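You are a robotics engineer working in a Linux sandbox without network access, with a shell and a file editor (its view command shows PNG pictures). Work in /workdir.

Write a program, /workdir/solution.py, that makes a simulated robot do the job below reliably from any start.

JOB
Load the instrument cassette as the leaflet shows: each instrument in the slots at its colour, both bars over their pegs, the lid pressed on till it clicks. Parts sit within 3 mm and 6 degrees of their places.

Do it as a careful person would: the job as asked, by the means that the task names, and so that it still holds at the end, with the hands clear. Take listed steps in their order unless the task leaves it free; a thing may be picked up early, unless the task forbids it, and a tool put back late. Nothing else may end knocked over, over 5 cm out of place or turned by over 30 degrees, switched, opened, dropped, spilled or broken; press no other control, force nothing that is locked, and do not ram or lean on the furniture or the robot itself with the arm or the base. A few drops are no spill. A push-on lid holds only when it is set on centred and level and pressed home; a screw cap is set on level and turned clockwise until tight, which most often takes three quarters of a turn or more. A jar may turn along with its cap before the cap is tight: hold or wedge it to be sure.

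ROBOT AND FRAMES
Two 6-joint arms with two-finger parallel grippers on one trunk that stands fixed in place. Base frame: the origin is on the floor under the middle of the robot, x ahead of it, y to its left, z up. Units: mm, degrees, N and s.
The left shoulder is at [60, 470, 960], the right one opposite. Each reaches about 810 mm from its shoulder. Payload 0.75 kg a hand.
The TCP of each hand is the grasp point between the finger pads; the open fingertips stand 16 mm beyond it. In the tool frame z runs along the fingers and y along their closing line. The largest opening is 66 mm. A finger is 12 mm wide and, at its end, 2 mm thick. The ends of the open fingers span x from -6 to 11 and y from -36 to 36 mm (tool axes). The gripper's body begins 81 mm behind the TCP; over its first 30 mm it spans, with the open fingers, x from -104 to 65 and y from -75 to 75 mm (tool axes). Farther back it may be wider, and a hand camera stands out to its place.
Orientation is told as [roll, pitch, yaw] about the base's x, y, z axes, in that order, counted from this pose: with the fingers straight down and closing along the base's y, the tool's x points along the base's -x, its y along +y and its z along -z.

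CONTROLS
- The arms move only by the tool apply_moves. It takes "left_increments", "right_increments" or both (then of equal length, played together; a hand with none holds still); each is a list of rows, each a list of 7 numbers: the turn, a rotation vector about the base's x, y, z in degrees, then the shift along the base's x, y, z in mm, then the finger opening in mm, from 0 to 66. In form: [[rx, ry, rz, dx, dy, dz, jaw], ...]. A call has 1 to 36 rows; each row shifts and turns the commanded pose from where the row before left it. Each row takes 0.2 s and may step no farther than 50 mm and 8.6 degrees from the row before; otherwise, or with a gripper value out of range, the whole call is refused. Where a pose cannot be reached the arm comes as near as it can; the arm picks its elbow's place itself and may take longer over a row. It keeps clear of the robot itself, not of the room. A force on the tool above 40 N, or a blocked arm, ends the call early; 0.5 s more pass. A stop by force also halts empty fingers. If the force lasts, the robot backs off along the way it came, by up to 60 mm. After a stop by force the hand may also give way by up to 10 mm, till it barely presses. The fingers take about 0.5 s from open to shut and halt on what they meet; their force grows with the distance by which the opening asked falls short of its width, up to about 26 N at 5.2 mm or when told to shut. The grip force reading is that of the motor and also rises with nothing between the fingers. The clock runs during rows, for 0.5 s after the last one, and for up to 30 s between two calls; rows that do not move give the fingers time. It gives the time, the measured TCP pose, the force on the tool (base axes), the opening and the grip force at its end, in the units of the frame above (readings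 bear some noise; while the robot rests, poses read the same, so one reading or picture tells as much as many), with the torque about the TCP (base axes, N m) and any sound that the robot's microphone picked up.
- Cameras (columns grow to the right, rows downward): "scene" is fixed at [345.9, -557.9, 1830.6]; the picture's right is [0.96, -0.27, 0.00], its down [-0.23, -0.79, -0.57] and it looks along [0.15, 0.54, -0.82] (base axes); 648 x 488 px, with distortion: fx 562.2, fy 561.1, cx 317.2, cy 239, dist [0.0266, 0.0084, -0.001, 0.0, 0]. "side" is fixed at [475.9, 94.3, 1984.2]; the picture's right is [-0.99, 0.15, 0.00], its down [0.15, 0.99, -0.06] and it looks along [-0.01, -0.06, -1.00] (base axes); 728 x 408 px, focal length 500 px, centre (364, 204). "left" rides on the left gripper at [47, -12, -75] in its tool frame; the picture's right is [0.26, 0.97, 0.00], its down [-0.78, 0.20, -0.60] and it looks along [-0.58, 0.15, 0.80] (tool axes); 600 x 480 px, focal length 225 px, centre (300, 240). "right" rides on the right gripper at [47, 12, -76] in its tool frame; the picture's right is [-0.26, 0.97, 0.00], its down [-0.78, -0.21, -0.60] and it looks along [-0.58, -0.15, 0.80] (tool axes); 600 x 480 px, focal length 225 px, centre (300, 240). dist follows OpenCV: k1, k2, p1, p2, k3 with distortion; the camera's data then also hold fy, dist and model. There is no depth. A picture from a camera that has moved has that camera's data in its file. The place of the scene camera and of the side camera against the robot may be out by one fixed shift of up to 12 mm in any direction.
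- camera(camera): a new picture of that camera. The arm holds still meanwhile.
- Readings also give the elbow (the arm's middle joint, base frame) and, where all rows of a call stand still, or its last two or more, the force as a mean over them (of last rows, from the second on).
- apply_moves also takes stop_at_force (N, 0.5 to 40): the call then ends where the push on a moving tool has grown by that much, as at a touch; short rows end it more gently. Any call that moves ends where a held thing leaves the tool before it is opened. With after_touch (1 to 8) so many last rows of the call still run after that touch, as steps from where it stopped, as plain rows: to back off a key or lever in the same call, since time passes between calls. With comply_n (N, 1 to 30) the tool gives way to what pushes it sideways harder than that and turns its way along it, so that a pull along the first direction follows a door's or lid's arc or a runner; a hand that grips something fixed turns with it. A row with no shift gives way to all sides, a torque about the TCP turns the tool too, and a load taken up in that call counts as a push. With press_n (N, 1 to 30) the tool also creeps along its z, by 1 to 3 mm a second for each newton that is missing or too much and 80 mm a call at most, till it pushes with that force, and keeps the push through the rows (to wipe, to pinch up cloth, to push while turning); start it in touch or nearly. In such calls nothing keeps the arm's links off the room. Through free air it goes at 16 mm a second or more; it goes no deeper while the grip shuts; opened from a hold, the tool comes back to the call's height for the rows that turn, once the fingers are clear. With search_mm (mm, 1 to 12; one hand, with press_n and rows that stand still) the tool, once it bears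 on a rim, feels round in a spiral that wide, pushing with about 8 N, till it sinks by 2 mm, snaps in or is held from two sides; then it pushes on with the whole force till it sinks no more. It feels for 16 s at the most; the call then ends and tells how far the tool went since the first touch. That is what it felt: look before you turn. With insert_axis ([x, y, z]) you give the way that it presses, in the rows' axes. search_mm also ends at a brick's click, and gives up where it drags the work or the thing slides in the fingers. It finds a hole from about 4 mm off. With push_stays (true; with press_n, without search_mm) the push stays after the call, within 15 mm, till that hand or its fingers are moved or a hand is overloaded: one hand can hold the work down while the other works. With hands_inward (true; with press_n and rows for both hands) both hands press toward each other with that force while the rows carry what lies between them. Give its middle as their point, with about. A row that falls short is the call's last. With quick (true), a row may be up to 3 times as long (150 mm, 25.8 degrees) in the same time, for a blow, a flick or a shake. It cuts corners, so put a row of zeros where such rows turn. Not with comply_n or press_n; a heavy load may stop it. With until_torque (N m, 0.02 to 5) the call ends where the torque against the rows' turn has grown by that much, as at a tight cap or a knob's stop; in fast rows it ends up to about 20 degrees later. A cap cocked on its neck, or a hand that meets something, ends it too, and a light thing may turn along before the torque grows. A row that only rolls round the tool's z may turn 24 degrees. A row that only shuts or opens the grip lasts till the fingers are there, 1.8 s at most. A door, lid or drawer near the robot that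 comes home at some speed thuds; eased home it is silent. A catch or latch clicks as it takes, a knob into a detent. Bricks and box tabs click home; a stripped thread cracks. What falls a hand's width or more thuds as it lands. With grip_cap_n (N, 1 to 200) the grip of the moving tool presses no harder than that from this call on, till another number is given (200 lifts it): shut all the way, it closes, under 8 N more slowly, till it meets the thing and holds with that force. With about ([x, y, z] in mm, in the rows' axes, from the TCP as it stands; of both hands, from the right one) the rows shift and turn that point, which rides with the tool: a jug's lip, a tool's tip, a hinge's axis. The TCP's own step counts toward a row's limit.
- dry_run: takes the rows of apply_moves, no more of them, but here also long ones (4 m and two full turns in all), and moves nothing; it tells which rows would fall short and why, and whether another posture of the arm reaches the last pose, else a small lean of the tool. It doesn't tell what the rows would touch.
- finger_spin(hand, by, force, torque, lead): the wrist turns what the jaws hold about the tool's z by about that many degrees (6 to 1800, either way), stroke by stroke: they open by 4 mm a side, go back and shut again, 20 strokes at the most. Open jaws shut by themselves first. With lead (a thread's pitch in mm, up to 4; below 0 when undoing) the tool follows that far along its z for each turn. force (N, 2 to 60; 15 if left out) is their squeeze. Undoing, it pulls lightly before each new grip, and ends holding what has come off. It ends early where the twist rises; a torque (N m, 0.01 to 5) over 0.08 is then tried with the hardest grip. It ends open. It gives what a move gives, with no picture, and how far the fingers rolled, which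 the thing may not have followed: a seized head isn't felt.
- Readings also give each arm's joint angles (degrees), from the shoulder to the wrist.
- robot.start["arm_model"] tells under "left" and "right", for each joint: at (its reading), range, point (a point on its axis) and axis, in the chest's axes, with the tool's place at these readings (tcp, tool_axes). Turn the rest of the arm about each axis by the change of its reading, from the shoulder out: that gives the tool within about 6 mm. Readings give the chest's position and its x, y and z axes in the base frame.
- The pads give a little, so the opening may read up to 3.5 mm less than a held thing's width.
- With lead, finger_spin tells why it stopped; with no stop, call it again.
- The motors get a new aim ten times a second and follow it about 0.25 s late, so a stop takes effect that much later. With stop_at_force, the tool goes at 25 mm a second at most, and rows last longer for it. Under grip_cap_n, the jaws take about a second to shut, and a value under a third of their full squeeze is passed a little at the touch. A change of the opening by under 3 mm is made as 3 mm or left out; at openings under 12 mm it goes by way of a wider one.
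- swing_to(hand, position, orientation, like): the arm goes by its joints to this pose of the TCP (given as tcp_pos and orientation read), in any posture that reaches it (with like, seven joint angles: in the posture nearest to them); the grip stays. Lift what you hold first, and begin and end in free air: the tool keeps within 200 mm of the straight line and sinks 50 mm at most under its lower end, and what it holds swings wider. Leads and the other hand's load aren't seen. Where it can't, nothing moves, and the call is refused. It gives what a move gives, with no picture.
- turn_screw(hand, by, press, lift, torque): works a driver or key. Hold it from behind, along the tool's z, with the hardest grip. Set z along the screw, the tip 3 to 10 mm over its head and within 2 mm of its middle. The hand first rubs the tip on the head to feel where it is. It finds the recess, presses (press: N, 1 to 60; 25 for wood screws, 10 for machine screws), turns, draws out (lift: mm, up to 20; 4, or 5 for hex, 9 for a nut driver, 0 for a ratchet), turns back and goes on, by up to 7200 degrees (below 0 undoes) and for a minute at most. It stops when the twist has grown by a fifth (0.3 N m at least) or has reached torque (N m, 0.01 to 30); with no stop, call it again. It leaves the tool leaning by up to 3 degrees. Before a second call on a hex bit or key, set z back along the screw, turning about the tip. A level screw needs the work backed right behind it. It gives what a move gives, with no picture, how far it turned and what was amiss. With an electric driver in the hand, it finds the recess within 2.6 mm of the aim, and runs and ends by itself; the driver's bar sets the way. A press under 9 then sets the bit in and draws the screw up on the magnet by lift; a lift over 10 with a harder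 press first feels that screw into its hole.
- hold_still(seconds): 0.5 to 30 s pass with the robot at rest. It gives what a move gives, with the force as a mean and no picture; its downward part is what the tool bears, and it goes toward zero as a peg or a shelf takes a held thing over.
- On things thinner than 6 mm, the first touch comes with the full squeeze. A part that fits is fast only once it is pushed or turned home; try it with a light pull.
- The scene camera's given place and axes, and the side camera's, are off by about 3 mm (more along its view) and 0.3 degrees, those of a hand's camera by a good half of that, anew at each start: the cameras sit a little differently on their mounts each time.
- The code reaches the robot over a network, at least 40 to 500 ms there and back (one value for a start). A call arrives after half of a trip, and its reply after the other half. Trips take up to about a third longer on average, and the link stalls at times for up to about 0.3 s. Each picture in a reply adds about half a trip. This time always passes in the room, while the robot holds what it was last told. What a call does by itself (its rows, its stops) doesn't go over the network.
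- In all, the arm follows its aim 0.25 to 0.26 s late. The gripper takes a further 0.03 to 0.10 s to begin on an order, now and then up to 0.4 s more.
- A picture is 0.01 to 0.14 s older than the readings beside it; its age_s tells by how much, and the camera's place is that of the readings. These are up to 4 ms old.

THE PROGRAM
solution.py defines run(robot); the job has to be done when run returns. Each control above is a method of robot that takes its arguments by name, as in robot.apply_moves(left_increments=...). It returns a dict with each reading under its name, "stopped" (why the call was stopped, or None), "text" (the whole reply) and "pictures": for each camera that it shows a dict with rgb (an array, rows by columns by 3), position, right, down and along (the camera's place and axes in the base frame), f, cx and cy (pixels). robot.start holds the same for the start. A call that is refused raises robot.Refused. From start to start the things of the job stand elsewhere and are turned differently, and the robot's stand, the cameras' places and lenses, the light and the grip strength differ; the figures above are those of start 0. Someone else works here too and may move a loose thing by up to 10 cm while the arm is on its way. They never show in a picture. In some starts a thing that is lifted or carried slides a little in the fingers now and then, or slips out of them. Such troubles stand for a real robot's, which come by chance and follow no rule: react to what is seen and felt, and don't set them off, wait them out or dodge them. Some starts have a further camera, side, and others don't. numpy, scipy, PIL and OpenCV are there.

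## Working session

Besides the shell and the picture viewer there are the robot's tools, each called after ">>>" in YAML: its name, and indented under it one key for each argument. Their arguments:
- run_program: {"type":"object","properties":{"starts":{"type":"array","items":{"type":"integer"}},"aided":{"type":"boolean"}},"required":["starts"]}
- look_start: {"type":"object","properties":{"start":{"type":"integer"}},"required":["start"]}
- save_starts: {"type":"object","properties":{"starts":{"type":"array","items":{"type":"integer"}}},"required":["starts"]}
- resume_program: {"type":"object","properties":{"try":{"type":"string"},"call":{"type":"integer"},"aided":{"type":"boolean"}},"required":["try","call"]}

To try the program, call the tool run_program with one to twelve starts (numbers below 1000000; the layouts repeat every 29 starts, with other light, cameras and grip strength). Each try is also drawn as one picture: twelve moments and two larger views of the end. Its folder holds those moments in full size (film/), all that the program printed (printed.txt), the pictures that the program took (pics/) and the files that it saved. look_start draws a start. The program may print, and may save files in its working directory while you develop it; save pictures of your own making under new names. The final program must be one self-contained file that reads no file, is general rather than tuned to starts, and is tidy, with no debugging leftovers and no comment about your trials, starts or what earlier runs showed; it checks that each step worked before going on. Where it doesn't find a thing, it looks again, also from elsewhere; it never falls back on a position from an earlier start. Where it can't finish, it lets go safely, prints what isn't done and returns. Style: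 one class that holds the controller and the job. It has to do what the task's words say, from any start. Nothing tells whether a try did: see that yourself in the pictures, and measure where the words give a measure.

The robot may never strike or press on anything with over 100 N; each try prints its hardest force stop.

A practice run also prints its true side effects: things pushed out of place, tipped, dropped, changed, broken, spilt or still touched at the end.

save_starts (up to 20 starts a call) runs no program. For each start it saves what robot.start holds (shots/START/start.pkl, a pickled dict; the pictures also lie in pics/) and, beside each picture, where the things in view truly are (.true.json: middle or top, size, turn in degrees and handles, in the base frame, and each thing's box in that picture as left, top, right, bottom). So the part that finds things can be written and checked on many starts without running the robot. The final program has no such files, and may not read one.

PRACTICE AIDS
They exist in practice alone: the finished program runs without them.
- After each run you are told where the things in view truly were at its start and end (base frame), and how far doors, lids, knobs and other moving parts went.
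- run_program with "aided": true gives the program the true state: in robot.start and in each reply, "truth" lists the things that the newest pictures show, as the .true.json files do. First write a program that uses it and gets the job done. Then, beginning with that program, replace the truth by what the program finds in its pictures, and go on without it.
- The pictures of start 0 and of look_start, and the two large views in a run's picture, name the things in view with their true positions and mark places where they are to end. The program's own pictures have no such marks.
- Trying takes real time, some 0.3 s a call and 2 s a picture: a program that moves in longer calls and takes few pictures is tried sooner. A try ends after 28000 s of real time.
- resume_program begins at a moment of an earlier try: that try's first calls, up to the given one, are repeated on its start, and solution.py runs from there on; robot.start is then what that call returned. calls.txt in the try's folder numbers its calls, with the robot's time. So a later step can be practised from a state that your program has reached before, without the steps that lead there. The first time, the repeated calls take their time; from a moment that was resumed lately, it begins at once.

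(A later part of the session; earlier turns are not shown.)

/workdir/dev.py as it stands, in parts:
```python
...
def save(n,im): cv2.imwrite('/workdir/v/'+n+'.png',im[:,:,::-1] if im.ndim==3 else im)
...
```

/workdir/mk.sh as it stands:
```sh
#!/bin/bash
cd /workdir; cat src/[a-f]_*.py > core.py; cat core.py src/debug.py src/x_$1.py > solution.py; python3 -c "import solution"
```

```bash
cd /workdir && sed -n 1000,1350p solution.py
```

```text
        goal = self.raised(arm, goal)
        q = self.solve(arm, goal)
        if q is None:
            raise RuntimeError("a pose is out of the %s arm's reach" % arm.name)
        if arm.aim is None:
            self.swing(arm, q)
            return
        if np.abs(q - arm.q).max() > (150 if arm.load else 70) or self.solve(arm, goal, arm.q) is None:
            margin = 150 if arm.load else 70
            self.move(arm, self.raised(arm, self.tool(arm), margin), stride=36)
            high = self.solve(arm, self.raised(arm, goal, margin), q)
            self.swing(arm, q if high is None else high)
        self.move(arm, goal, stride=36)

    # ---------------------------------------------------------------- choosing a grip

    @staticmethod
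    def tipped(part):
        """Whether the part is a bar that lies on its side."""
        return part.kind == "bar" and part.pose[2, 1] > 0.85

    @staticmethod
    def squared(part, held, across):
        """The part's pose in the hand once the fingers have closed on it along its axis across."""
        if part.kind == "instrument":
            square = np.cross(held[:3, 0], unit(held[:3, 0] * (1, 0, 1)))
        else:
            square = np.cross(held[:3, across], (0, np.sign(held[1, across]), 0))
        square *= np.degrees(np.arcsin(length(square))) / max(length(square), 1e-9)
        held = shift(*PAD) @ turn(*square) @ shift(*-PAD) @ held
        if part.kind == "bar" and across == 1:
            held = held @ shift(z=part.half[1] * np.sin(np.radians(abs(square @ held[:3, 0]))))
        held[1, 3] = 0.0
        return held

    def new_grip(self, part, side, offset, lean, roll, skew, depth):
        """The tool in the part's frame, and the part in the hand."""
        tool = turn(z=side) @ shift(offset) @ self.posture(skew, lean, roll) @ shift(*-PAD)
        tool = shift(z=-depth - carry(tool, BLADE[:2])[:, 2].min()) @ tool
        across = 0 if side % 180 else 1
        if self.tipped(part):
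            tool, across = turn(x=-90) @ tool, 2
        return SimpleNamespace(tool=tool, held=self.squared(part, inverse(tool), across), across=across, offset=offset,
                               width=2 * part.half[across], jaw=None, extra=0.15 * (abs(roll) + abs(skew)))

    def reaches(self, arm, tool):
        """Joint readings for the pose if the arm can come down to it from above, or None."""
        q = self.solve(arm, shift(z=20) @ tool, spare=3)
        return None if q is None else self.solve(arm, tool, q, spare=3)

    def goals(self, arm, part):
        """Where to put the part, each with a cost: its place, or else a stop from which to take it anew.

        A bar stops across a corner of the rim; if it lies on its side, leaning so that it settles flat.
        The lid stops askew on the rim, for the left hand to take it on from the right one.
        """
        home = self.cassette @ part.home
        if part.kind == "instrument":
            return [(abs(roll), home @ turn(x=roll)) for roll in (0, 10, -10, 20, -20)]
        goals, stops = [(0, home), (0, home @ turn(z=180))], []
        if part.kind == "bar":
            stops = [(25, self.cassette @ turn(z=corner) @ shift(60, 0, RIM[2] + part.half[2]) @ turn(z=angle))
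                     for corner in (45, 135, 225, 315) for angle in (90, -90)]
            if self.tipped(part):
                goals = []
                stops = [(cost, stop @ shift(z=2) @ turn(x=roll)) for cost, stop in stops for roll in (38, 142)]
        elif arm is self.right:
            outward = heading(home[:3, 3] - carry(arm.base, arm.points[1]))
            for short, quarter, askew in product((15, 35, 55, 70), (0, 90, 180, 270), (15, -15)):
                angle = outward + quarter + askew
                turns = wrapped(angle - heading(part.pose[:, 0])), wrapped(angle - heading(home[:, 0]), 180)
                stops.append((10 + short / 8 + abs(turns[0]) / 30 + abs(turns[1]) / 10,
                              shift(*home[:3, 3] + carry(turn(z=outward), (-short, 0, 5))) @ turn(z=angle)))
        return goals + [(cost, stop) for cost, stop in stops if length((stop - part.pose)[:3, 3]) > 40]

    def plan(self, part):
        """The arm, grip and goal that cost least of those within reach and clear of everything, if any.

        A narrow opening costs more, and most if a finger's heel may brush the rim.
        """
        options = []
        for arm in self.arms.values():
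            outward = part.pose[:3, 3] - carry(arm.base, arm.points[1])
            if length(outward) > 850:
                continue
            for side, offset, lean, roll, skew, depth in product(
                    (0, 180, 90, 270) if part.kind == "lid" else (0, 180), GRIP_OFFSETS[part.kind],
                    (30, 22, 36, 41, 45, 12), (0, -6, 6, -13, 13, -20, 20), (0, -8, 8, -16, 16, -24, 24),
                    TIP_DEPTHS[part.kind]):
                facing = np.cos(np.radians(side + heading(part.pose[:, 0]) - heading(outward)))
                cost = (6 * (arm is self.right) + (side % 180 != 0) * (12 + 4 * abs(skew)) + 40 * (facing < -0.2)
                        + 0.25 * abs(offset - GRIP_OFFSETS[part.kind][0]) + 0.3 * abs(lean - 30)
                        + (roll ** 2 + skew ** 2) / 25 + 0.2 * abs(roll) + 0.4 * abs(skew) - 4 * depth
                        + 6 * part.missed.count((arm.name, offset)))
                options.append((cost, arm, (side, offset, lean, roll, skew, depth)))
        best = np.inf, (None, None, None)
        for cost, arm, option in sorted(options, key=lambda option: option[0]):
            if cost >= best[0]:
                break
            grip = self.new_grip(part, *option)
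            tool = part.pose @ grip.tool
            first = self.reaches(arm, tool)
            if first is None:
                continue
            for slack, heel, risk in [(12, True, 0), (8.5, True, 5), (5.5, True, 22), (5.5, False, 50)]:
                grip.jaw = min(grip.width + grip.extra + slack, 66.0)
                if self.clearance(tool, (grip.jaw, grip.width), part, part.pose, heel) > 0.5:
                    break
            else:
                continue
            for detour, goal in self.goals(arm, part):
                tool = shift(z=DROP[part.kind]) @ goal @ inverse(grip.held)
                last = self.reaches(arm, tool) if cost + risk + detour < best[0] else None
                if (last is not None and abs(last[5] - first[5]) < 150
                        and self.clearance(tool, (grip.width + 4,), part, goal) > 0.5):
                    best = cost + risk + detour, (arm, grip, inverse(self.cassette) @ goal)
        return best[1]

    # ---------------------------------------------------------------- handling

    def still_there(self, arm, part, within):
        """Look at the part again. False if it isn't where the grip was planned."""
        before = part.pose
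        if not self.spot(self.look(arm), part, before, 30, rolls=(0, 90) if part.kind == "bar" else (0,)):
            self.survey([part])
            return False
        step = gap(part.pose, before)
        return length(step[:2]) < within and abs(step[2]) < 2 * within and length(step[3:]) < 6

    def pick(self, arm, part, grip):
        """Take the part and lift it. False if it turned out to lie elsewhere."""
        self.take_over(arm)
        self.travel(arm, part.pose @ grip.tool, min(grip.jaw + 8, 66))
        if not self.still_there(arm, part, 6):
            return False
        rise = part.half[2] + TIP_DEPTHS[part.kind][0] + 4
        self.move(arm, self.above(arm, part.pose @ grip.tool, rise))
        if not self.still_there(arm, part, 3):
            return False
        self.set_jaw(arm, grip.jaw, rest=1)
        goal, points = part.pose @ grip.tool, PAD + np.outer((20, -20), inverse(grip.tool)[:3, 0])
        for _ in range(3):
            self.settle(arm, self.above(arm, goal, rise), points, 1.0, 3.0)
            if self.lower(arm, goal, points) < 4:
                self.settle(arm, goal, points, 1.5, 6.0, tries=2)
                if self.lower(arm, goal, points) < 2.5 and self.settle(arm, goal, points, 2.8, 9.0, tries=0):
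                    self.set_jaw(arm, 0)
                    break
        if arm.jaw or not grip.width - 4.5 < arm.width < 1.1 * grip.width + grip.extra:
            part.missed.append((arm.name, grip.offset))
            raise RuntimeError("the fingers didn't get hold of it")
        arm.load, arm.held = part, self.squared(part, inverse(self.tool(arm)) @ part.pose, grip.across)
        arm.source = self.lifted(arm, self.tool(arm), 14)
        self.move(arm, arm.source, stride=8)
        return True

    def check_load(self, arm):
        """See how the load sits in the hand; tells whether the cassette was seen too."""
        view = self.look(arm)
        if arm.width < 5 or not self.spot_in_hand(arm, view):
            raise RuntimeError("it isn't in the hand as it should be")
        return view.shows_floor

    def insert(self, arm, goal):
        """Lower the load to the goal (in the cassette's frame); where it lands on something, try again."""
        part, kind = arm.load, arm.load.kind
        closing = kind == "lid" and length((goal - part.home)[:3, 3]) < 1

        def target(rise=0.0, along=0.0):
            return self.cassette @ shift(z=rise) @ goal @ shift(along) @ inverse(arm.held)

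        self.travel(arm, target())
        if not self.check_load(arm) and kind != "lid":
            self.find_cassette_again(arm)
            self.travel(arm, target())
        self.move(arm, self.raised(arm, target(), 8))
        for attempt, along in enumerate(NUDGES[kind]):
            if closing and attempt == 2:
                self.find_cassette_again(self.other(arm))
                self.take_over(arm)
                self.travel(arm, target())
            self.move(arm, self.above(arm, target(0, along), HOVER[kind] + 2))
            self.check_load(arm)
            ends = carry(arm.held, [(SPAN[kind], 0, 0), (-SPAN[kind], 0, 0)])
            self.settle(arm, self.above(arm, target(0, along), HOVER[kind]), ends, AIM[kind], 2.5, tries=12)
            if self.lower(arm, target(DROP[kind], along), ends) < ENTERED[kind] + min(attempt, 3) / 2:
                if kind == "instrument":
                    self.settle(arm, target(DROP[kind]), ends, 1.1, 5.0, tries=3)
                if not closing or self.press(arm):
                    return

    def let_go(self, arm):
        """Open the fingers just enough, draw them back if one lies under the load, and rise."""
        if arm.load is not None:
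            arm.load.pose, arm.load = self.tool(arm) @ arm.held, None
        self.set_jaw(arm, min(max(arm.width + 7, arm.jaw), 66))
        if abs(self.tool(arm)[2, 1]) > 0.4:
            self.move(arm, self.lifted(arm, self.tool(arm) @ shift(z=-20), 0), stride=8)
        self.hoist(arm, 15)
        self.move(arm, self.raised(arm, self.tool(arm)), stride=14)

    def make_room(self, part):
        """Take the cassette by its wall and slide it a little away from a part that lies too near to be gripped."""
        arm, points = self.left, carry(inverse(self.cassette) @ part.pose, part.hull)
        spot = min(points, key=lambda point: np.abs(point[:2]).max())
        place = carry(self.cassette @ turn(z=90 * round(heading(spot) / 90)), (-15, 0, 0))
        if self.over_cassette(part.pose) or np.max(np.abs(spot[:2]) - RIM[:2]) > 60 or length(place) > 38:
            raise RuntimeError("there is no way to grip it")
        tool = self.cassette @ shift(0, RIM[1] - 1.5, RIM[2] - 8) @ self.posture(0, 30) @ shift(*-PAD)
        self.take_over(arm)
        self.travel(arm, tool, 20)
        self.move(arm, tool, stride=10)
        self.set_jaw(arm, 0)
        tool = shift(*place - self.cassette[:3, 3]) @ self.tool(arm)
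        for _ in range(2):
            self.move(arm, tool, stride=6)
        self.let_go(arm)
        self.find_cassette_again(arm)

    def set_back(self, arm):
        """Lower the load to where it was taken from."""
        self.take_over(arm)
        self.travel(arm, arm.source)
        self.move(arm, self.lifted(arm, arm.source, 0))
        self.lower(arm, shift(z=-13) @ arm.source, [PAD])

    def recover(self):
        """Free the hands after a mishap."""
        for arm in self.arms.values():
            if arm.aim is None or (arm.parked and arm.load is None):
                continue
            self.send(arm, [], rest=3)
            try:
                if arm.load is not None and arm.width > 5 and not self.clicked:
                    self.set_back(arm)
            finally:
                self.let_go(arm)

    # ---------------------------------------------------------------- the job

    def misplacement(self, part):
        """Sideways distance, height and turn of the part from its place."""
        pose = inverse(self.cassette) @ part.pose
        step = pose[:3, 3] - part.home[:3, 3]
        return length(step[:2]), step[2], abs(wrapped(heading(pose[:, 0]) - heading(part.home[:, 0]), 180))

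    def in_place(self, part):
        aside, height, turned = self.misplacement(part)
        if part.kind == "lid":
            return self.clicked and aside < 6 and height < 3
        return aside < 2.2 and -6 < height < 2.5 and turned < 3

    def judge(self, part):
        """Note whether the part lies in its place; if it seems not to, a closer look decides."""
        if part.kind != "lid" and not self.in_place(part):
            view = self.look_from_above(self.left, part.pose[:3, 3], 85 + part.half[0], row=135)
            if view is not None:
                self.spot(view, part, part.pose, 30)
        part.done = self.in_place(part)

    def inspect(self, arm, parts):
        """Look at the parts from above and judge them."""
        middle = np.mean([part.pose[:3, 3] for part in parts], 0)
        view = self.look_from_above(arm, middle, 190, row=125) or self.look(arm)
        for part in parts:
            part.done = False
            if not self.spot(view, part, part.pose, 30):
                self.survey([part])
            self.judge(part)

    def load(self, part):
        """Bring the part to its place, and again if a look shows that it didn't get there."""
        upset = False
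        for _ in range(14):
            try:
                if upset:
                    self.recover()
                    self.survey([part])
                    self.judge(part)
                    upset = False
                if part.done or self.clicked:
                    return
                arm, grip, goal = self.plan(part)
                if arm is None:
                    self.make_room(part)
                elif self.pick(arm, part, grip):
                    self.insert(arm, goal)
                    self.let_go(arm)
                    self.inspect(arm, [part])
            except (RuntimeError, self.robot.Refused) as trouble:
                print("%s: %s" % (part.name, trouble))
                upset = True
        if not part.done:
            raise RuntimeError("giving up on the " + part.name)

    def prepare(self):
        """Find the cassette, calibrate both arms on it and find all parts."""
        self.park(self.right)
        self.find_cassette()
        for part in self.parts[:6]:
            part.home = shift(0, self.slots[part.colour], SLOT_Z)
        for part, side in zip(self.parts[6:8], (1, -1)):
            part.home = shift(side * COMB_X, 0, BAR_Z) @ turn(z=-90)
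        self.parts[-1].home = shift(z=LID_Z) @ inverse(PLATE)
        for arm in (self.right, self.left):
            self.take_over(arm)
            self.study_floor(arm)
        self.survey(self.parts)
        for part in self.parts[:-1]:
            x, top = SUPPORTS[part.kind]
            self.supports += [(part.pose @ shift(side * x), (4, 16.5, top)) for side in (1, -1)]

    def load_layer(self, parts):
        """Load the parts, and see that they all lie right before anything goes on top of them."""
        for _ in range(3):
            for part in parts:
                if not part.done:
                    self.load(part)
            self.inspect(self.left, parts)
            if all(part.done for part in parts):
                return
        raise RuntimeError("some parts couldn't be put in their places")

    def withdraw(self):
        """Let go of everything and take both arms out of the way."""
        for _ in range(3):
            try:
                self.recover()
                self.take_over(self.left)
                self.take_over(self.right)
                return
            except (RuntimeError, self.robot.Refused) as trouble:
                print(trouble)

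    def run(self):
        try:
            self.prepare()
            self.load_layer(self.parts[:6])
            self.load_layer(self.parts[6:8])
            self.load(self.parts[8])
        except (RuntimeError, self.robot.Refused) as trouble:
            print(trouble)
        self.withdraw()
        undone = [part.name for part in self.parts if not part.done]
        print("Not in place: " + ", ".join(undone) if undone else "The cassette is loaded and closed.")


def run(robot):
    CassetteLoader(robot).run()
```

```bash
cd /workdir && python3 -c "
from PIL import Image
ns=[276,278,296,298,304,306,308,310,313]
im=Image.new('RGB',(1800,1440))
for i,n in enumerate(ns):
    im.paste(Image.open(f'runs/042_start366/pics/{n}_left.png'),((i%3)*600,(i//3)*480))
im.save('v/a.png')
"; cat src/debug.py; cat src/x_job.py; cat off.py
```

```text
import pickle, traceback, time
np.set_printoptions(linewidth=200, precision=2, suppress=True)
def p6(T): return np.round(np.append(T[:3,3], [np.degrees(np.arcsin(T[2,1])), np.degrees(np.arcsin(T[2,0])), heading(T[:,0])]), 1)
class Dbg(CassetteLoader):
    def __init__(s, robot):
        s.V = []; s.M = []; s.calls = 0; s.tag = ''; s.truth = None; s.f = open('log.txt', 'w'); s.last_holes = s.last_floor = s.last_fit = None
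        super().__init__(robot)
    def log(s, *a): print('%3d' % s.calls, *a, file=s.f, flush=True)
    def say(s, *a): s.log(*a); print(*a)
    def accept(s, reply):
        super().accept(reply); s.calls += 1
        extra = [l for l in reply.get('text', '').split('\n') if l and not l.startswith(('left', 'right', 'chest', 'time'))]
        if reply['stopped'] or any('heard' in l and 'snap' not in l for l in extra): s.say('   !!', s.calls, reply['stopped'], '|', extra)
        elif extra: s.log('   text', extra)
    def snap(s, name):
        r = s.robot.camera(camera=name); s.calls += 1; v = s.new_view(name, r['pictures'][name]); s.truth = r.get('truth')
        a = s.arms.get(name)
        s.V.append(dict(name=name, tag=s.tag, pic=dict(r['pictures'][name], rgb=cv2.imencode('.png', np.asarray(r['pictures'][name]['rgb'], np.uint8), [cv2.IMWRITE_PNG_COMPRESSION, 2])[1]), truth=s.truth, call=s.calls, pose=v.pose, q=a and a.q, width=a and a.width, mount=a and a.mount, tools={k: s.tool(b) for k, b in s.arms.items()},
                        cassette=s.cassette, held=a and a.held, load=a and a.load and a.load.name, parts={p.name: p.pose for p in s.parts}, fits=[]))
        v.index = len(s.V) - 1
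        return v
    def sight_floor(s, arm, view):
        s.last_holes = s.last_floor = None; c = s.cassette; e = super().sight_floor(arm, view)
        s.log('    floor v%d' % view.index, arm.name[0], s.last_holes, s.last_floor, 'mount', gap(arm.mount, arm.given_mount)[:3])
        s.V[view.index]['pose'] = view.pose; s.V[view.index]['cassette'] = s.cassette
        if c is not s.cassette: (s.say if length((c - s.cassette)[:3, 3]) > 4 else s.log)('  CASSETTE MOVED', p6(s.cassette))
        return e
    def follow(s, arm, path):
        a = (s.calls, arm.name, arm.q, arm.side, arm.aim, arm.bias, path[-1], len(path)); super().follow(arm, path)
        s.M.append(a + (arm.q, arm.side, arm.aim))
    def spot(s, view, part, near, radius, rises=(0,), rolls=(0,)):
        s.last_fit = s.last_holes = None; ok = super().spot(view, part, near, radius, rises, rolls[::-1])
        s.log('   spot v%d' % view.index, part.name, ok and p6(inverse(s.cassette) @ part.pose), s.last_fit and (s.last_fit[0], s.free_fit[3:5]) or s.last_holes)
        s.V[view.index]['fits'].append((part.name, part.pose if ok else None))
        return ok
    def spot_in_hand(s, arm, view):
        s.last_fit = s.last_holes = None; h = arm.held; ok = super().spot_in_hand(arm, view)
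        s.log('   hand v%d' % view.index, ok, 'change', gap(inverse(h) @ arm.held, np.eye(4)), 'at', p6(inverse(s.cassette) @ s.tool(arm) @ arm.held), 'w', arm.width, s.last_fit and (s.last_fit[0], s.free_fit[:5]) or s.last_holes)
        s.V[view.index]['fits'].append((arm.load.name, s.tool(arm) @ arm.held if ok else None))
        return ok
    def plan(s, part):
        t = time.time(); arm, grip, goal = r = super().plan(part)
        if arm is None: s.log('NO PLAN', part.name, round(time.time() - t, 1)); return r
        z = grip.tool[:3, 2]
        s.log('PLAN', part.name, arm.name, 'z', z, 'y', grip.tool[:3, 1], 'off', round(carry(grip.tool, PAD)[0], 1), 'jaw', round(grip.jaw, 1), 'goal', p6(goal), round(time.time() - t, 1)); s.tag = part.name
        return r
    def settle(s, arm, goal, points, across, height, tries=6):
        e = lambda: (carry(s.tool(arm), points) - carry(goal, points)).ravel()
        e0 = e(); c = s.calls; ok = super().settle(arm, goal, points, across, height, tries)
        s.log('   settle', ok, s.calls - c, e0.round(1), '->', e().round(1), 'F', s.reply.get(arm.name + '_wrist_force'))
        return ok
    def lower(s, arm, goal, points):
        c = s.calls; r = super().lower(arm, goal, points)
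        s.log('   lower', round(r, 1), s.calls - c, (carry(s.tool(arm), points) - carry(goal, points)).ravel().round(1), 'F', s.reply.get(arm.name + '_wrist_force'))
        return r
    def send(s, arm, aims, rest=2, **o):
        super().send(arm, aims, rest, **o)
        if s.pressing: s.log('    push', s.reply.get(arm.name + '_wrist_force'), s.reply.get(arm.name + '_moment'), p6(inverse(s.cassette) @ s.tool(arm) @ arm.held), s.reply.get('heard'))
    pressing = False
    def press(s, arm):
        s.pressing = True
        try: return super().press(arm)
        finally: s.pressing = False
    def checkpoint(s):
        pickle.dump({k: v for k, v in vars(s).items() if k not in ('robot', 'f', 'V', 'M', 'reply', 'truth', 'last_fit') and not callable(v)}, open('ck_%d.pkl' % s.calls, 'wb'))
    def set_jaw(s, arm, opening, rest=4, **o):
        super().set_jaw(arm, opening, rest, **o)
        if rest > 2: s.log('   jaw', round(opening, 1), arm.width, s.reply.get(arm.name + '_grip_force'))
    def load(s, part):
        c = s.calls; n = len(s.V); s.checkpoint()
        try: super().load(part)
        finally: (s.log if part.done and len(s.V) - n < 6 else s.say)(('ok' if part.done else 'FAILED'), part.name[:3], '%.1f %.1f' % s.misplacement(part)[:2], 'c%d' % c, 'p%d' % (len(s.V) - n))
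    def dump(s):
        pickle.dump(dict(V=s.V, M=s.M, slots=s.slots, start={k: v for k, v in s.robot.start.items()}, arms={k: vars(a) for k, a in s.arms.items()}), open('log.pkl', 'wb'))
class Resumed:
    def __init__(s, robot, start): s._r = robot; s.start = start
    def __getattr__(s, n): return getattr(s._r, n)
RESUME = None
def run(robot):
    if RESUME:
        folder = '/workdir/runs/' + RESUME[0]
        k = Dbg(Resumed(robot, pickle.load(open(folder + '/log.pkl', 'rb'))['start']))
        vars(k).update(pickle.load(open(folder + '/ck_%d.pkl' % RESUME[1], 'rb')))
    else: k = Dbg(robot)
    try: body(k)
    except Exception: print('CRASH'); traceback.print_exc(file=k.f); raise SystemExit(1)
    finally: k.dump()
def body(k):
    if RESUME: k.prepare = lambda: None
    k.run()
from core import *
import pickle,glob,sys
np.set_printoptions(linewidth=200,precision=2,suppress=True)
def load(run):
    L=pickle.load(open(glob.glob(f'/workdir/runs/{run}')[0]+'/log.pkl','rb')); k=CassetteLoader(SimpleNamespace(start=L['start'])); k.L=L
    for n,a in L['arms'].items(): vars(k.arms[n]).update(a)
    return k
def view(k,i,final=False):
    d=k.L['V'][i]; a=k.arms.get(d['name']); m=a and a.mount
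    if a: a.q,a.width=d['q'],d['width']
    if np.ndim(d['pic']['rgb'])<3: d['pic']['rgb']=cv2.imdecode(d['pic']['rgb'],1)
    v=k.new_view(d['name'],d['pic']); v.index=i; v.tag=d['tag']; v.truth=d['truth']
    if not final: v.pose=d['pose']
    return v
def img(v,gain=True):
    im=v.rgb[:,:,::-1]; im=im*(235/np.percentile(im,99) if gain else 1); return np.ascontiguousarray(im.clip(0,255).astype(np.uint8))
def pts(im,uv,col=(0,0,255),r=1,k=1,o=(0,0)):
    for p in np.reshape(uv,(-1,2)):
        if np.abs(p).max()<5000: cv2.circle(im,tuple(np.round(((p-o+.5)*k-.5)*16).astype(int)),int(r*16),col,-1,cv2.LINE_AA,4)
def sheet(ims,n,name='a',labels=None):
    h=max(i.shape[0] for i in ims); w=max(i.shape[1] for i in ims); ims=[cv2.copyMakeBorder(i,0,h-i.shape[0],0,w-i.shape[1],0) for i in ims]
    for i,l in zip(ims,labels or []): cv2.putText(i,str(l),(3,14),0,.5,(0,255,255),1)
    while len(ims)%n: ims.append(ims[0]*0)
    cv2.imwrite(f'/workdir/v/{name}.png',np.vstack([np.hstack(ims[i:i+n]) for i in range(0,len(ims),n)]))
def show(k,i,crop=None,z=1):
    v=view(k,i); im=img(v); d=k.L['V'][i]; P={p.name:p for p in k.parts}
    o=np.array(crop[:2]) if crop else np.zeros(2)
    if crop: im=im[crop[1]:crop[3],crop[0]:crop[2]]
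    im=cv2.resize(im,None,fx=z,fy=z,interpolation=cv2.INTER_CUBIC)
    for n,T in d.get('fits',[]):
        if T is not None: cv2.polylines(im,[cv2.convexHull((((project(v,carry(T,P[n].hull))-o+.5)*z-.5)*16).astype(np.int32))],True,(0,0,255),1,cv2.LINE_AA,4)
    pts(im,project(v,carry(d['cassette'],[(x,y,27.5) for x in(34,-34) for y in(79,-79)])),(0,255,0),1.5,z,o)
    return im
```

View /workdir/v/a.png

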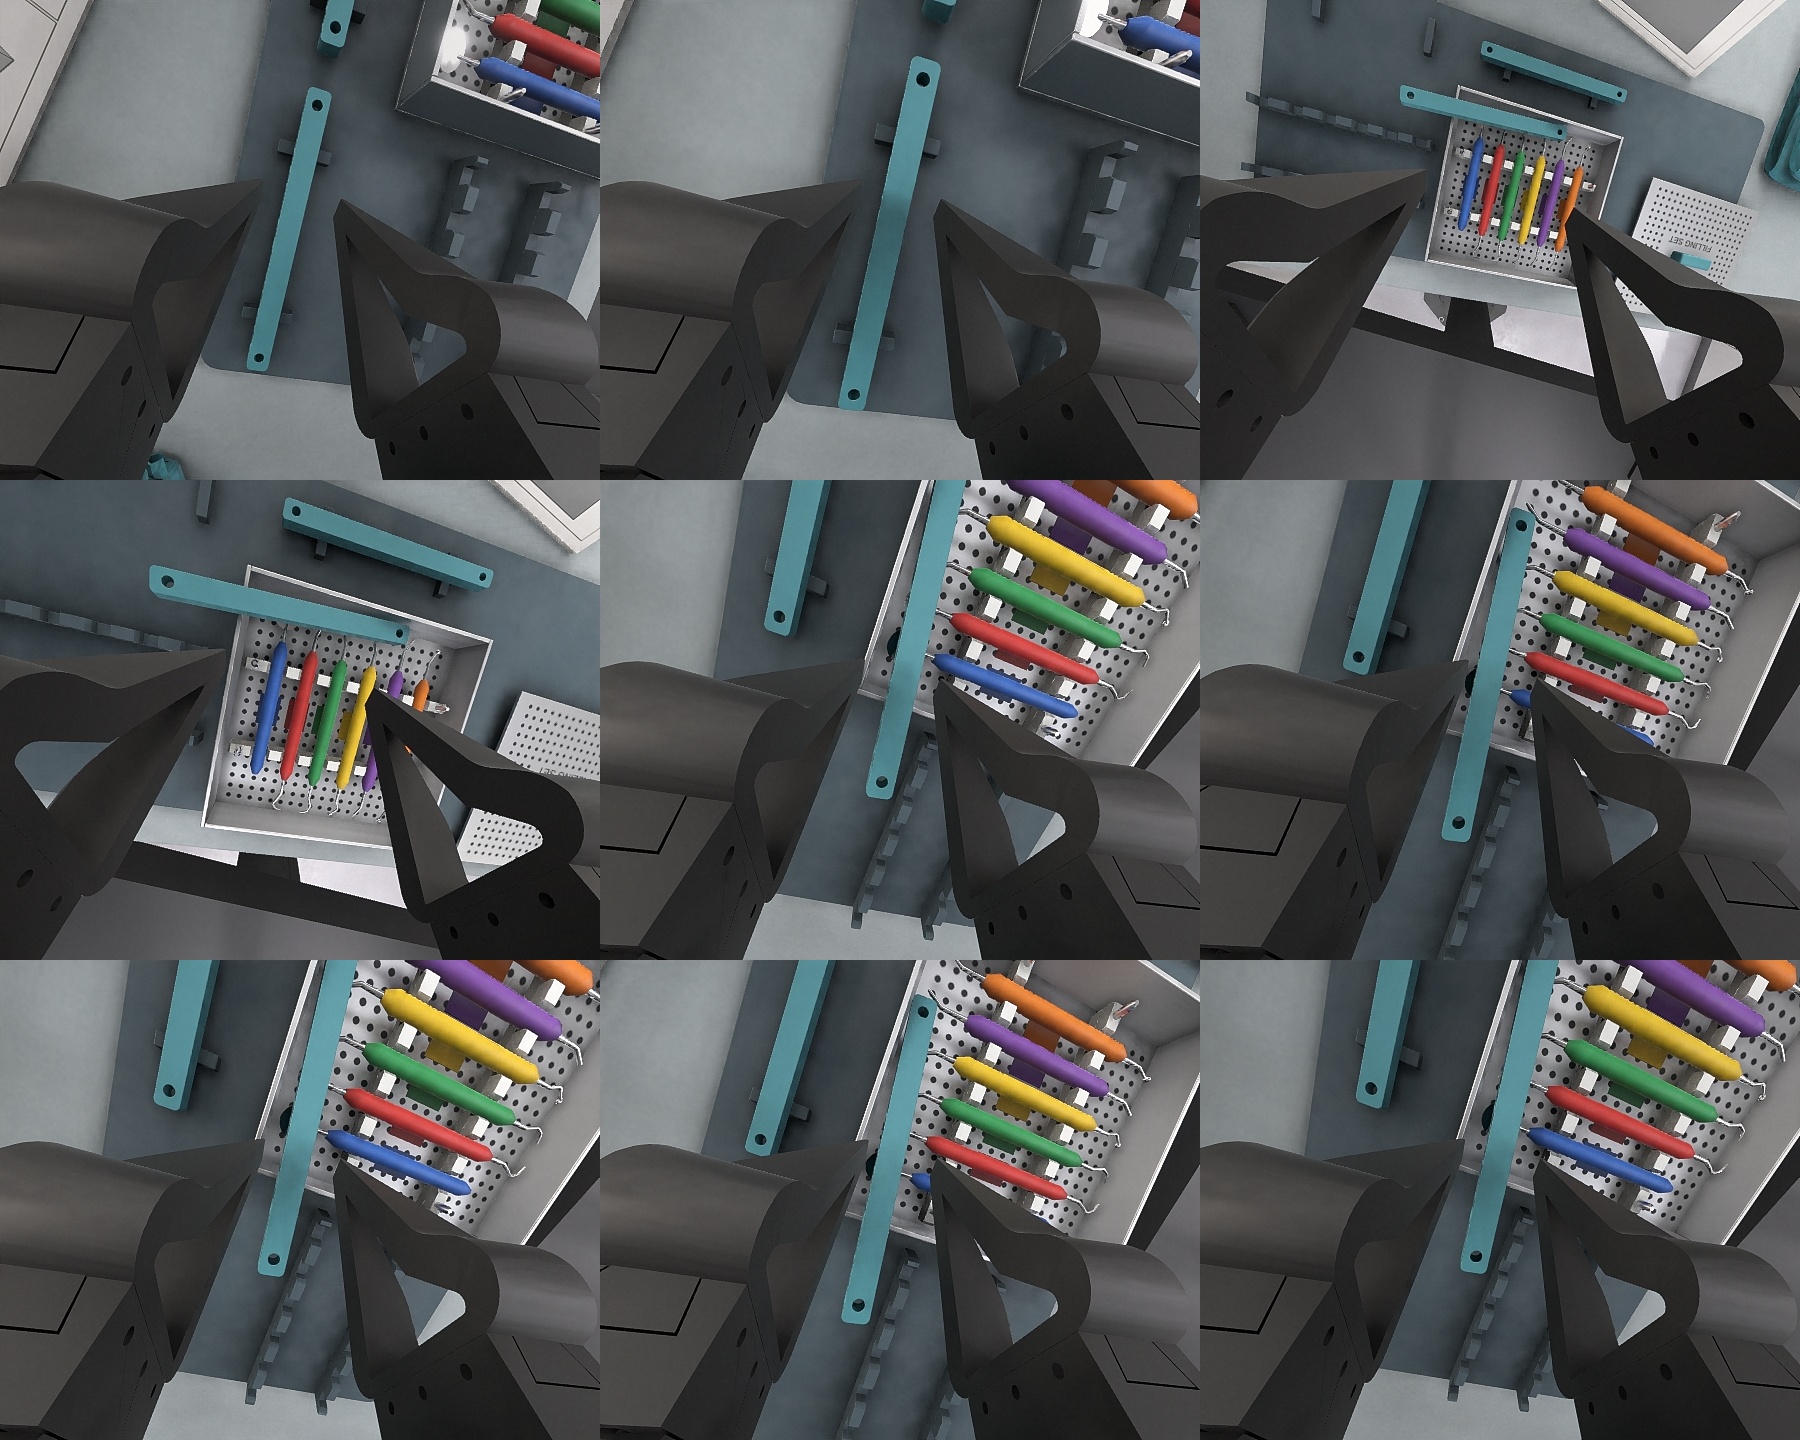

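```bash
cd /workdir && cp solution.py final_v1.py && cp -r src src_v6 && ./mk.sh job && ls runs/042_start367/pics | grep png | tr '\n' ' '
```

```text
000_left.png 000_right.png 000_scene.png 000_side.png 004_left.png 012_right.png 014_right.png 017_right.png 023_right.png 031_right.png 039_left.png 042_left.png 044_left.png 047_left.png 049_left.png 053_left.png 056_left.png 058_left.png 061_left.png 078_left.png 081_left.png 083_left.png 097_left.png 101_left.png 110_left.png 112_left.png 115_left.png 124_left.png 127_left.png 135_left.png 138_left.png 140_left.png 150_left.png 153_left.png 163_left.png 166_left.png 168_left.png 177_left.png 180_left.png 191_left.png 193_left.png 195_left.png 208_left.png 211_left.png 225_left.png 227_left.png 233_left.png 235_left.png 250_left.png 253_left.png 276_left.png 282_left.png 284_left.png 294_left.png 298_left.png 320_left.png 322_left.png 329_right.png 331_right.png 340_right.png 343_right.png 359_right.png 
```

>>> run_program:
  starts: [366,367]

```text
start 366: the program ran to its end; ended at 812 s after 358 calls; force stops 0; side effects: none; picture: runs/043_start366/film.png
truly, at the start (base frame, mm): blue mirror middle [446.0, 294.0, 925.0], turned -80.0 degrees; red explorer middle [415.0, 383.0, 925.0], turned -80.0 degrees; green scaler middle [442.0, 231.0, 925.0], turned -80.0 degrees; yellow excavator middle [421.0, 353.0, 925.0], turned -80.0 degrees; purple plugger middle [436.0, 261.0, 925.0], turned -80.0 degrees; orange burnisher middle [426.0, 322.0, 925.0], turned -80.0 degrees; retaining bar middle [573.0, 321.0, 921.0], turned -80.0 degrees; retaining bar middle [607.0, 124.0, 921.0], turned -80.0 degrees; cassette lid middle [479.0, -153.0, 920.0], turned 98.0 degrees; instrument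 cassette middle [463.0, 106.0, 927.0], turned -80.0 degrees; instrument board middle [505.0, 101.0, 914.0], turned -80.0 degrees
truly, at the end (base frame, mm): blue mirror middle [467.0, 170.0, 926.0], turned -80.0 degrees; red explorer middle [457.0, 143.0, 926.0], turned -80.0 degrees; green scaler middle [462.0, 118.0, 926.0], turned -80.0 degrees; yellow excavator middle [464.0, 94.0, 926.0], turned -81.0 degrees; purple plugger middle [470.0, 69.0, 926.0], turned -80.0 degrees; orange burnisher middle [474.0, 44.0, 926.0], turned -80.0 degrees; retaining bar middle [497.0, 111.0, 936.0], turned -80.0 degrees; retaining bar middle [429.0, 100.0, 936.0], turned -80.0 degrees; cassette lid middle [463.0, 106.0, 953.0], turned 100.0 degrees; rumpled scrub top middle [637.0, 613.0, 944.0], its own corners (two of the hem, then the upper outer ends) [[661.0, 521.0, 903.0], [617.0, 620.0, 902.0], [778.0, 555.0, 912.0], [590.0, 534.0, 901.0]], the middle of its top edge [650.0, 727.0, 905.0], 12% lying open; instrument cassette middle [463.0, 106.0, 927.0], turned -80.0 degrees; instrument board middle [505.0, 101.0, 914.0], turned -80.0 degrees
ok lid 0.1 0.0 c274 p10
The cassette is loaded and closed.

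start 367: the program ran to its end; ended at 751 s after 355 calls; force stops 0; side effects: none; picture: runs/043_start367/film.png
truly, at the start (base frame, mm): blue mirror middle [440.0, 215.0, 925.0], turned -94.0 degrees; red explorer middle [432.0, 309.0, 925.0], turned -94.0 degrees; green scaler middle [420.0, 155.0, 925.0], turned -94.0 degrees; yellow excavator middle [430.0, 278.0, 925.0], turned -94.0 degrees; purple plugger middle [423.0, 186.0, 925.0], turned -94.0 degrees; orange burnisher middle [427.0, 247.0, 925.0], turned -94.0 degrees; retaining bar middle [570.0, 210.0, 921.0], turned -94.0 degrees; retaining bar middle [555.0, 11.0, 921.0], turned -94.0 degrees; cassette lid middle [414.0, -194.0, 922.0], turned -94.0 degrees; instrument cassette middle [411.0, 28.0, 927.0], turned -94.0 degrees; instrument board middle [450.0, 13.0, 914.0], turned -94.0 degrees
truly, at the end (base frame, mm): blue mirror middle [430.0, 90.0, 926.0], turned -94.0 degrees; red explorer middle [414.0, 66.0, 926.0], turned -95.0 degrees; green scaler middle [412.0, 41.0, 926.0], turned -94.0 degrees; yellow excavator middle [410.0, 16.0, 926.0], turned -95.0 degrees; purple plugger middle [409.0, -9.0, 926.0], turned -94.0 degrees; orange burnisher middle [405.0, -33.0, 926.0], turned -94.0 degrees; retaining bar middle [444.0, 25.0, 936.0], turned -94.0 degrees; retaining bar middle [377.0, 31.0, 936.0], turned -95.0 degrees; cassette lid middle [411.0, 28.0, 953.0], turned -95.0 degrees; folded scrub top middle [665.0, -482.0, 929.0], turned -93.0 degrees; folded scrub top middle [671.0, -478.0, 909.0], turned -96.0 degrees; rumpled scrub top middle [703.0, 478.0, 944.0], its own corners (two of the hem, then the upper outer ends) [[704.0, 383.0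, 903.0], [684.0, 490.0, 902.0], [825.0, 388.0, 912.0], [638.0, 413.0, 901.0]], the middle of its top edge [743.0, 586.0, 905.0], 12% lying open
ok sec 0.4 -0.7 c229 p11
The cassette is loaded and closed.
```

```bash
cd /workdir && ls && cat runs/042_start366/pics/304_left.json && python3 -c "
from PIL import Image
ns=[58,61,78,81,83,97,101,110,225]
im=Image.new('RGB',(1800,1440))
for i,n in enumerate(ns):
    im.paste(Image.open(f'runs/042_start367/pics/{n:03d}_left.png'),((i%3)*600,(i//3)*480))
im.save('v/b.png')
"
```

```text
c1.py
c2.py
c3.py
c4.py
c5.py
c6.py
c7.py
core.py
dev.py
e1.py
e10.py
e2.py
e3.py
e4.py
e5.py
e6.py
e7.py
e8.py
e9.py
ed.py
final.sh
final_v1.py
grid.py
harness.py
k1.py
k2.py
k3.py
kin.py
lay.py
low.pkl
m3.pkl
m3.py
mk.sh
mlog.py
mock.py
mont.py
off.py
old
p1.py
p2.py
p3.py
p4.py
p5.py
pics
runs
s1.py
s2.py
s3.py
s4.py
s5.py
s6.py
s7.py
s8.py
s9.py
shots
solution.py
src
src_v1
src_v2
src_v3
src_v4
src_v5
src_v6
start0
t1.py
t2.py
t3.py
t4.py
t5.py
u1.py
u10.py
u11.py
u12.py
u13.py
u14.py
u15.py
u16.py
u17.py
u18.py
u19.py
u2.py
u20.py
u21.py
u22.py
u23.py
u24.py
u25.py
u26.py
u27.py
u28.py
u29.py
u3.py
u30.py
u31.py
u32.py
u33.py
u34.py
u35.py
u36.py
u37.py
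u4.py
u5.py
u6.py
u7.py
u8.py
u9.py
v
{"position": [533.6, 185.7, 1064.8], "right": [-0.8676, -0.4949, 0.0483], "down": [-0.4599, 0.8356, 0.3006], "along": [-0.1891, 0.2386, -0.9525], "f": 225.2, "cx": 300.0, "cy": 240.0, "age_s": 0.054}
```

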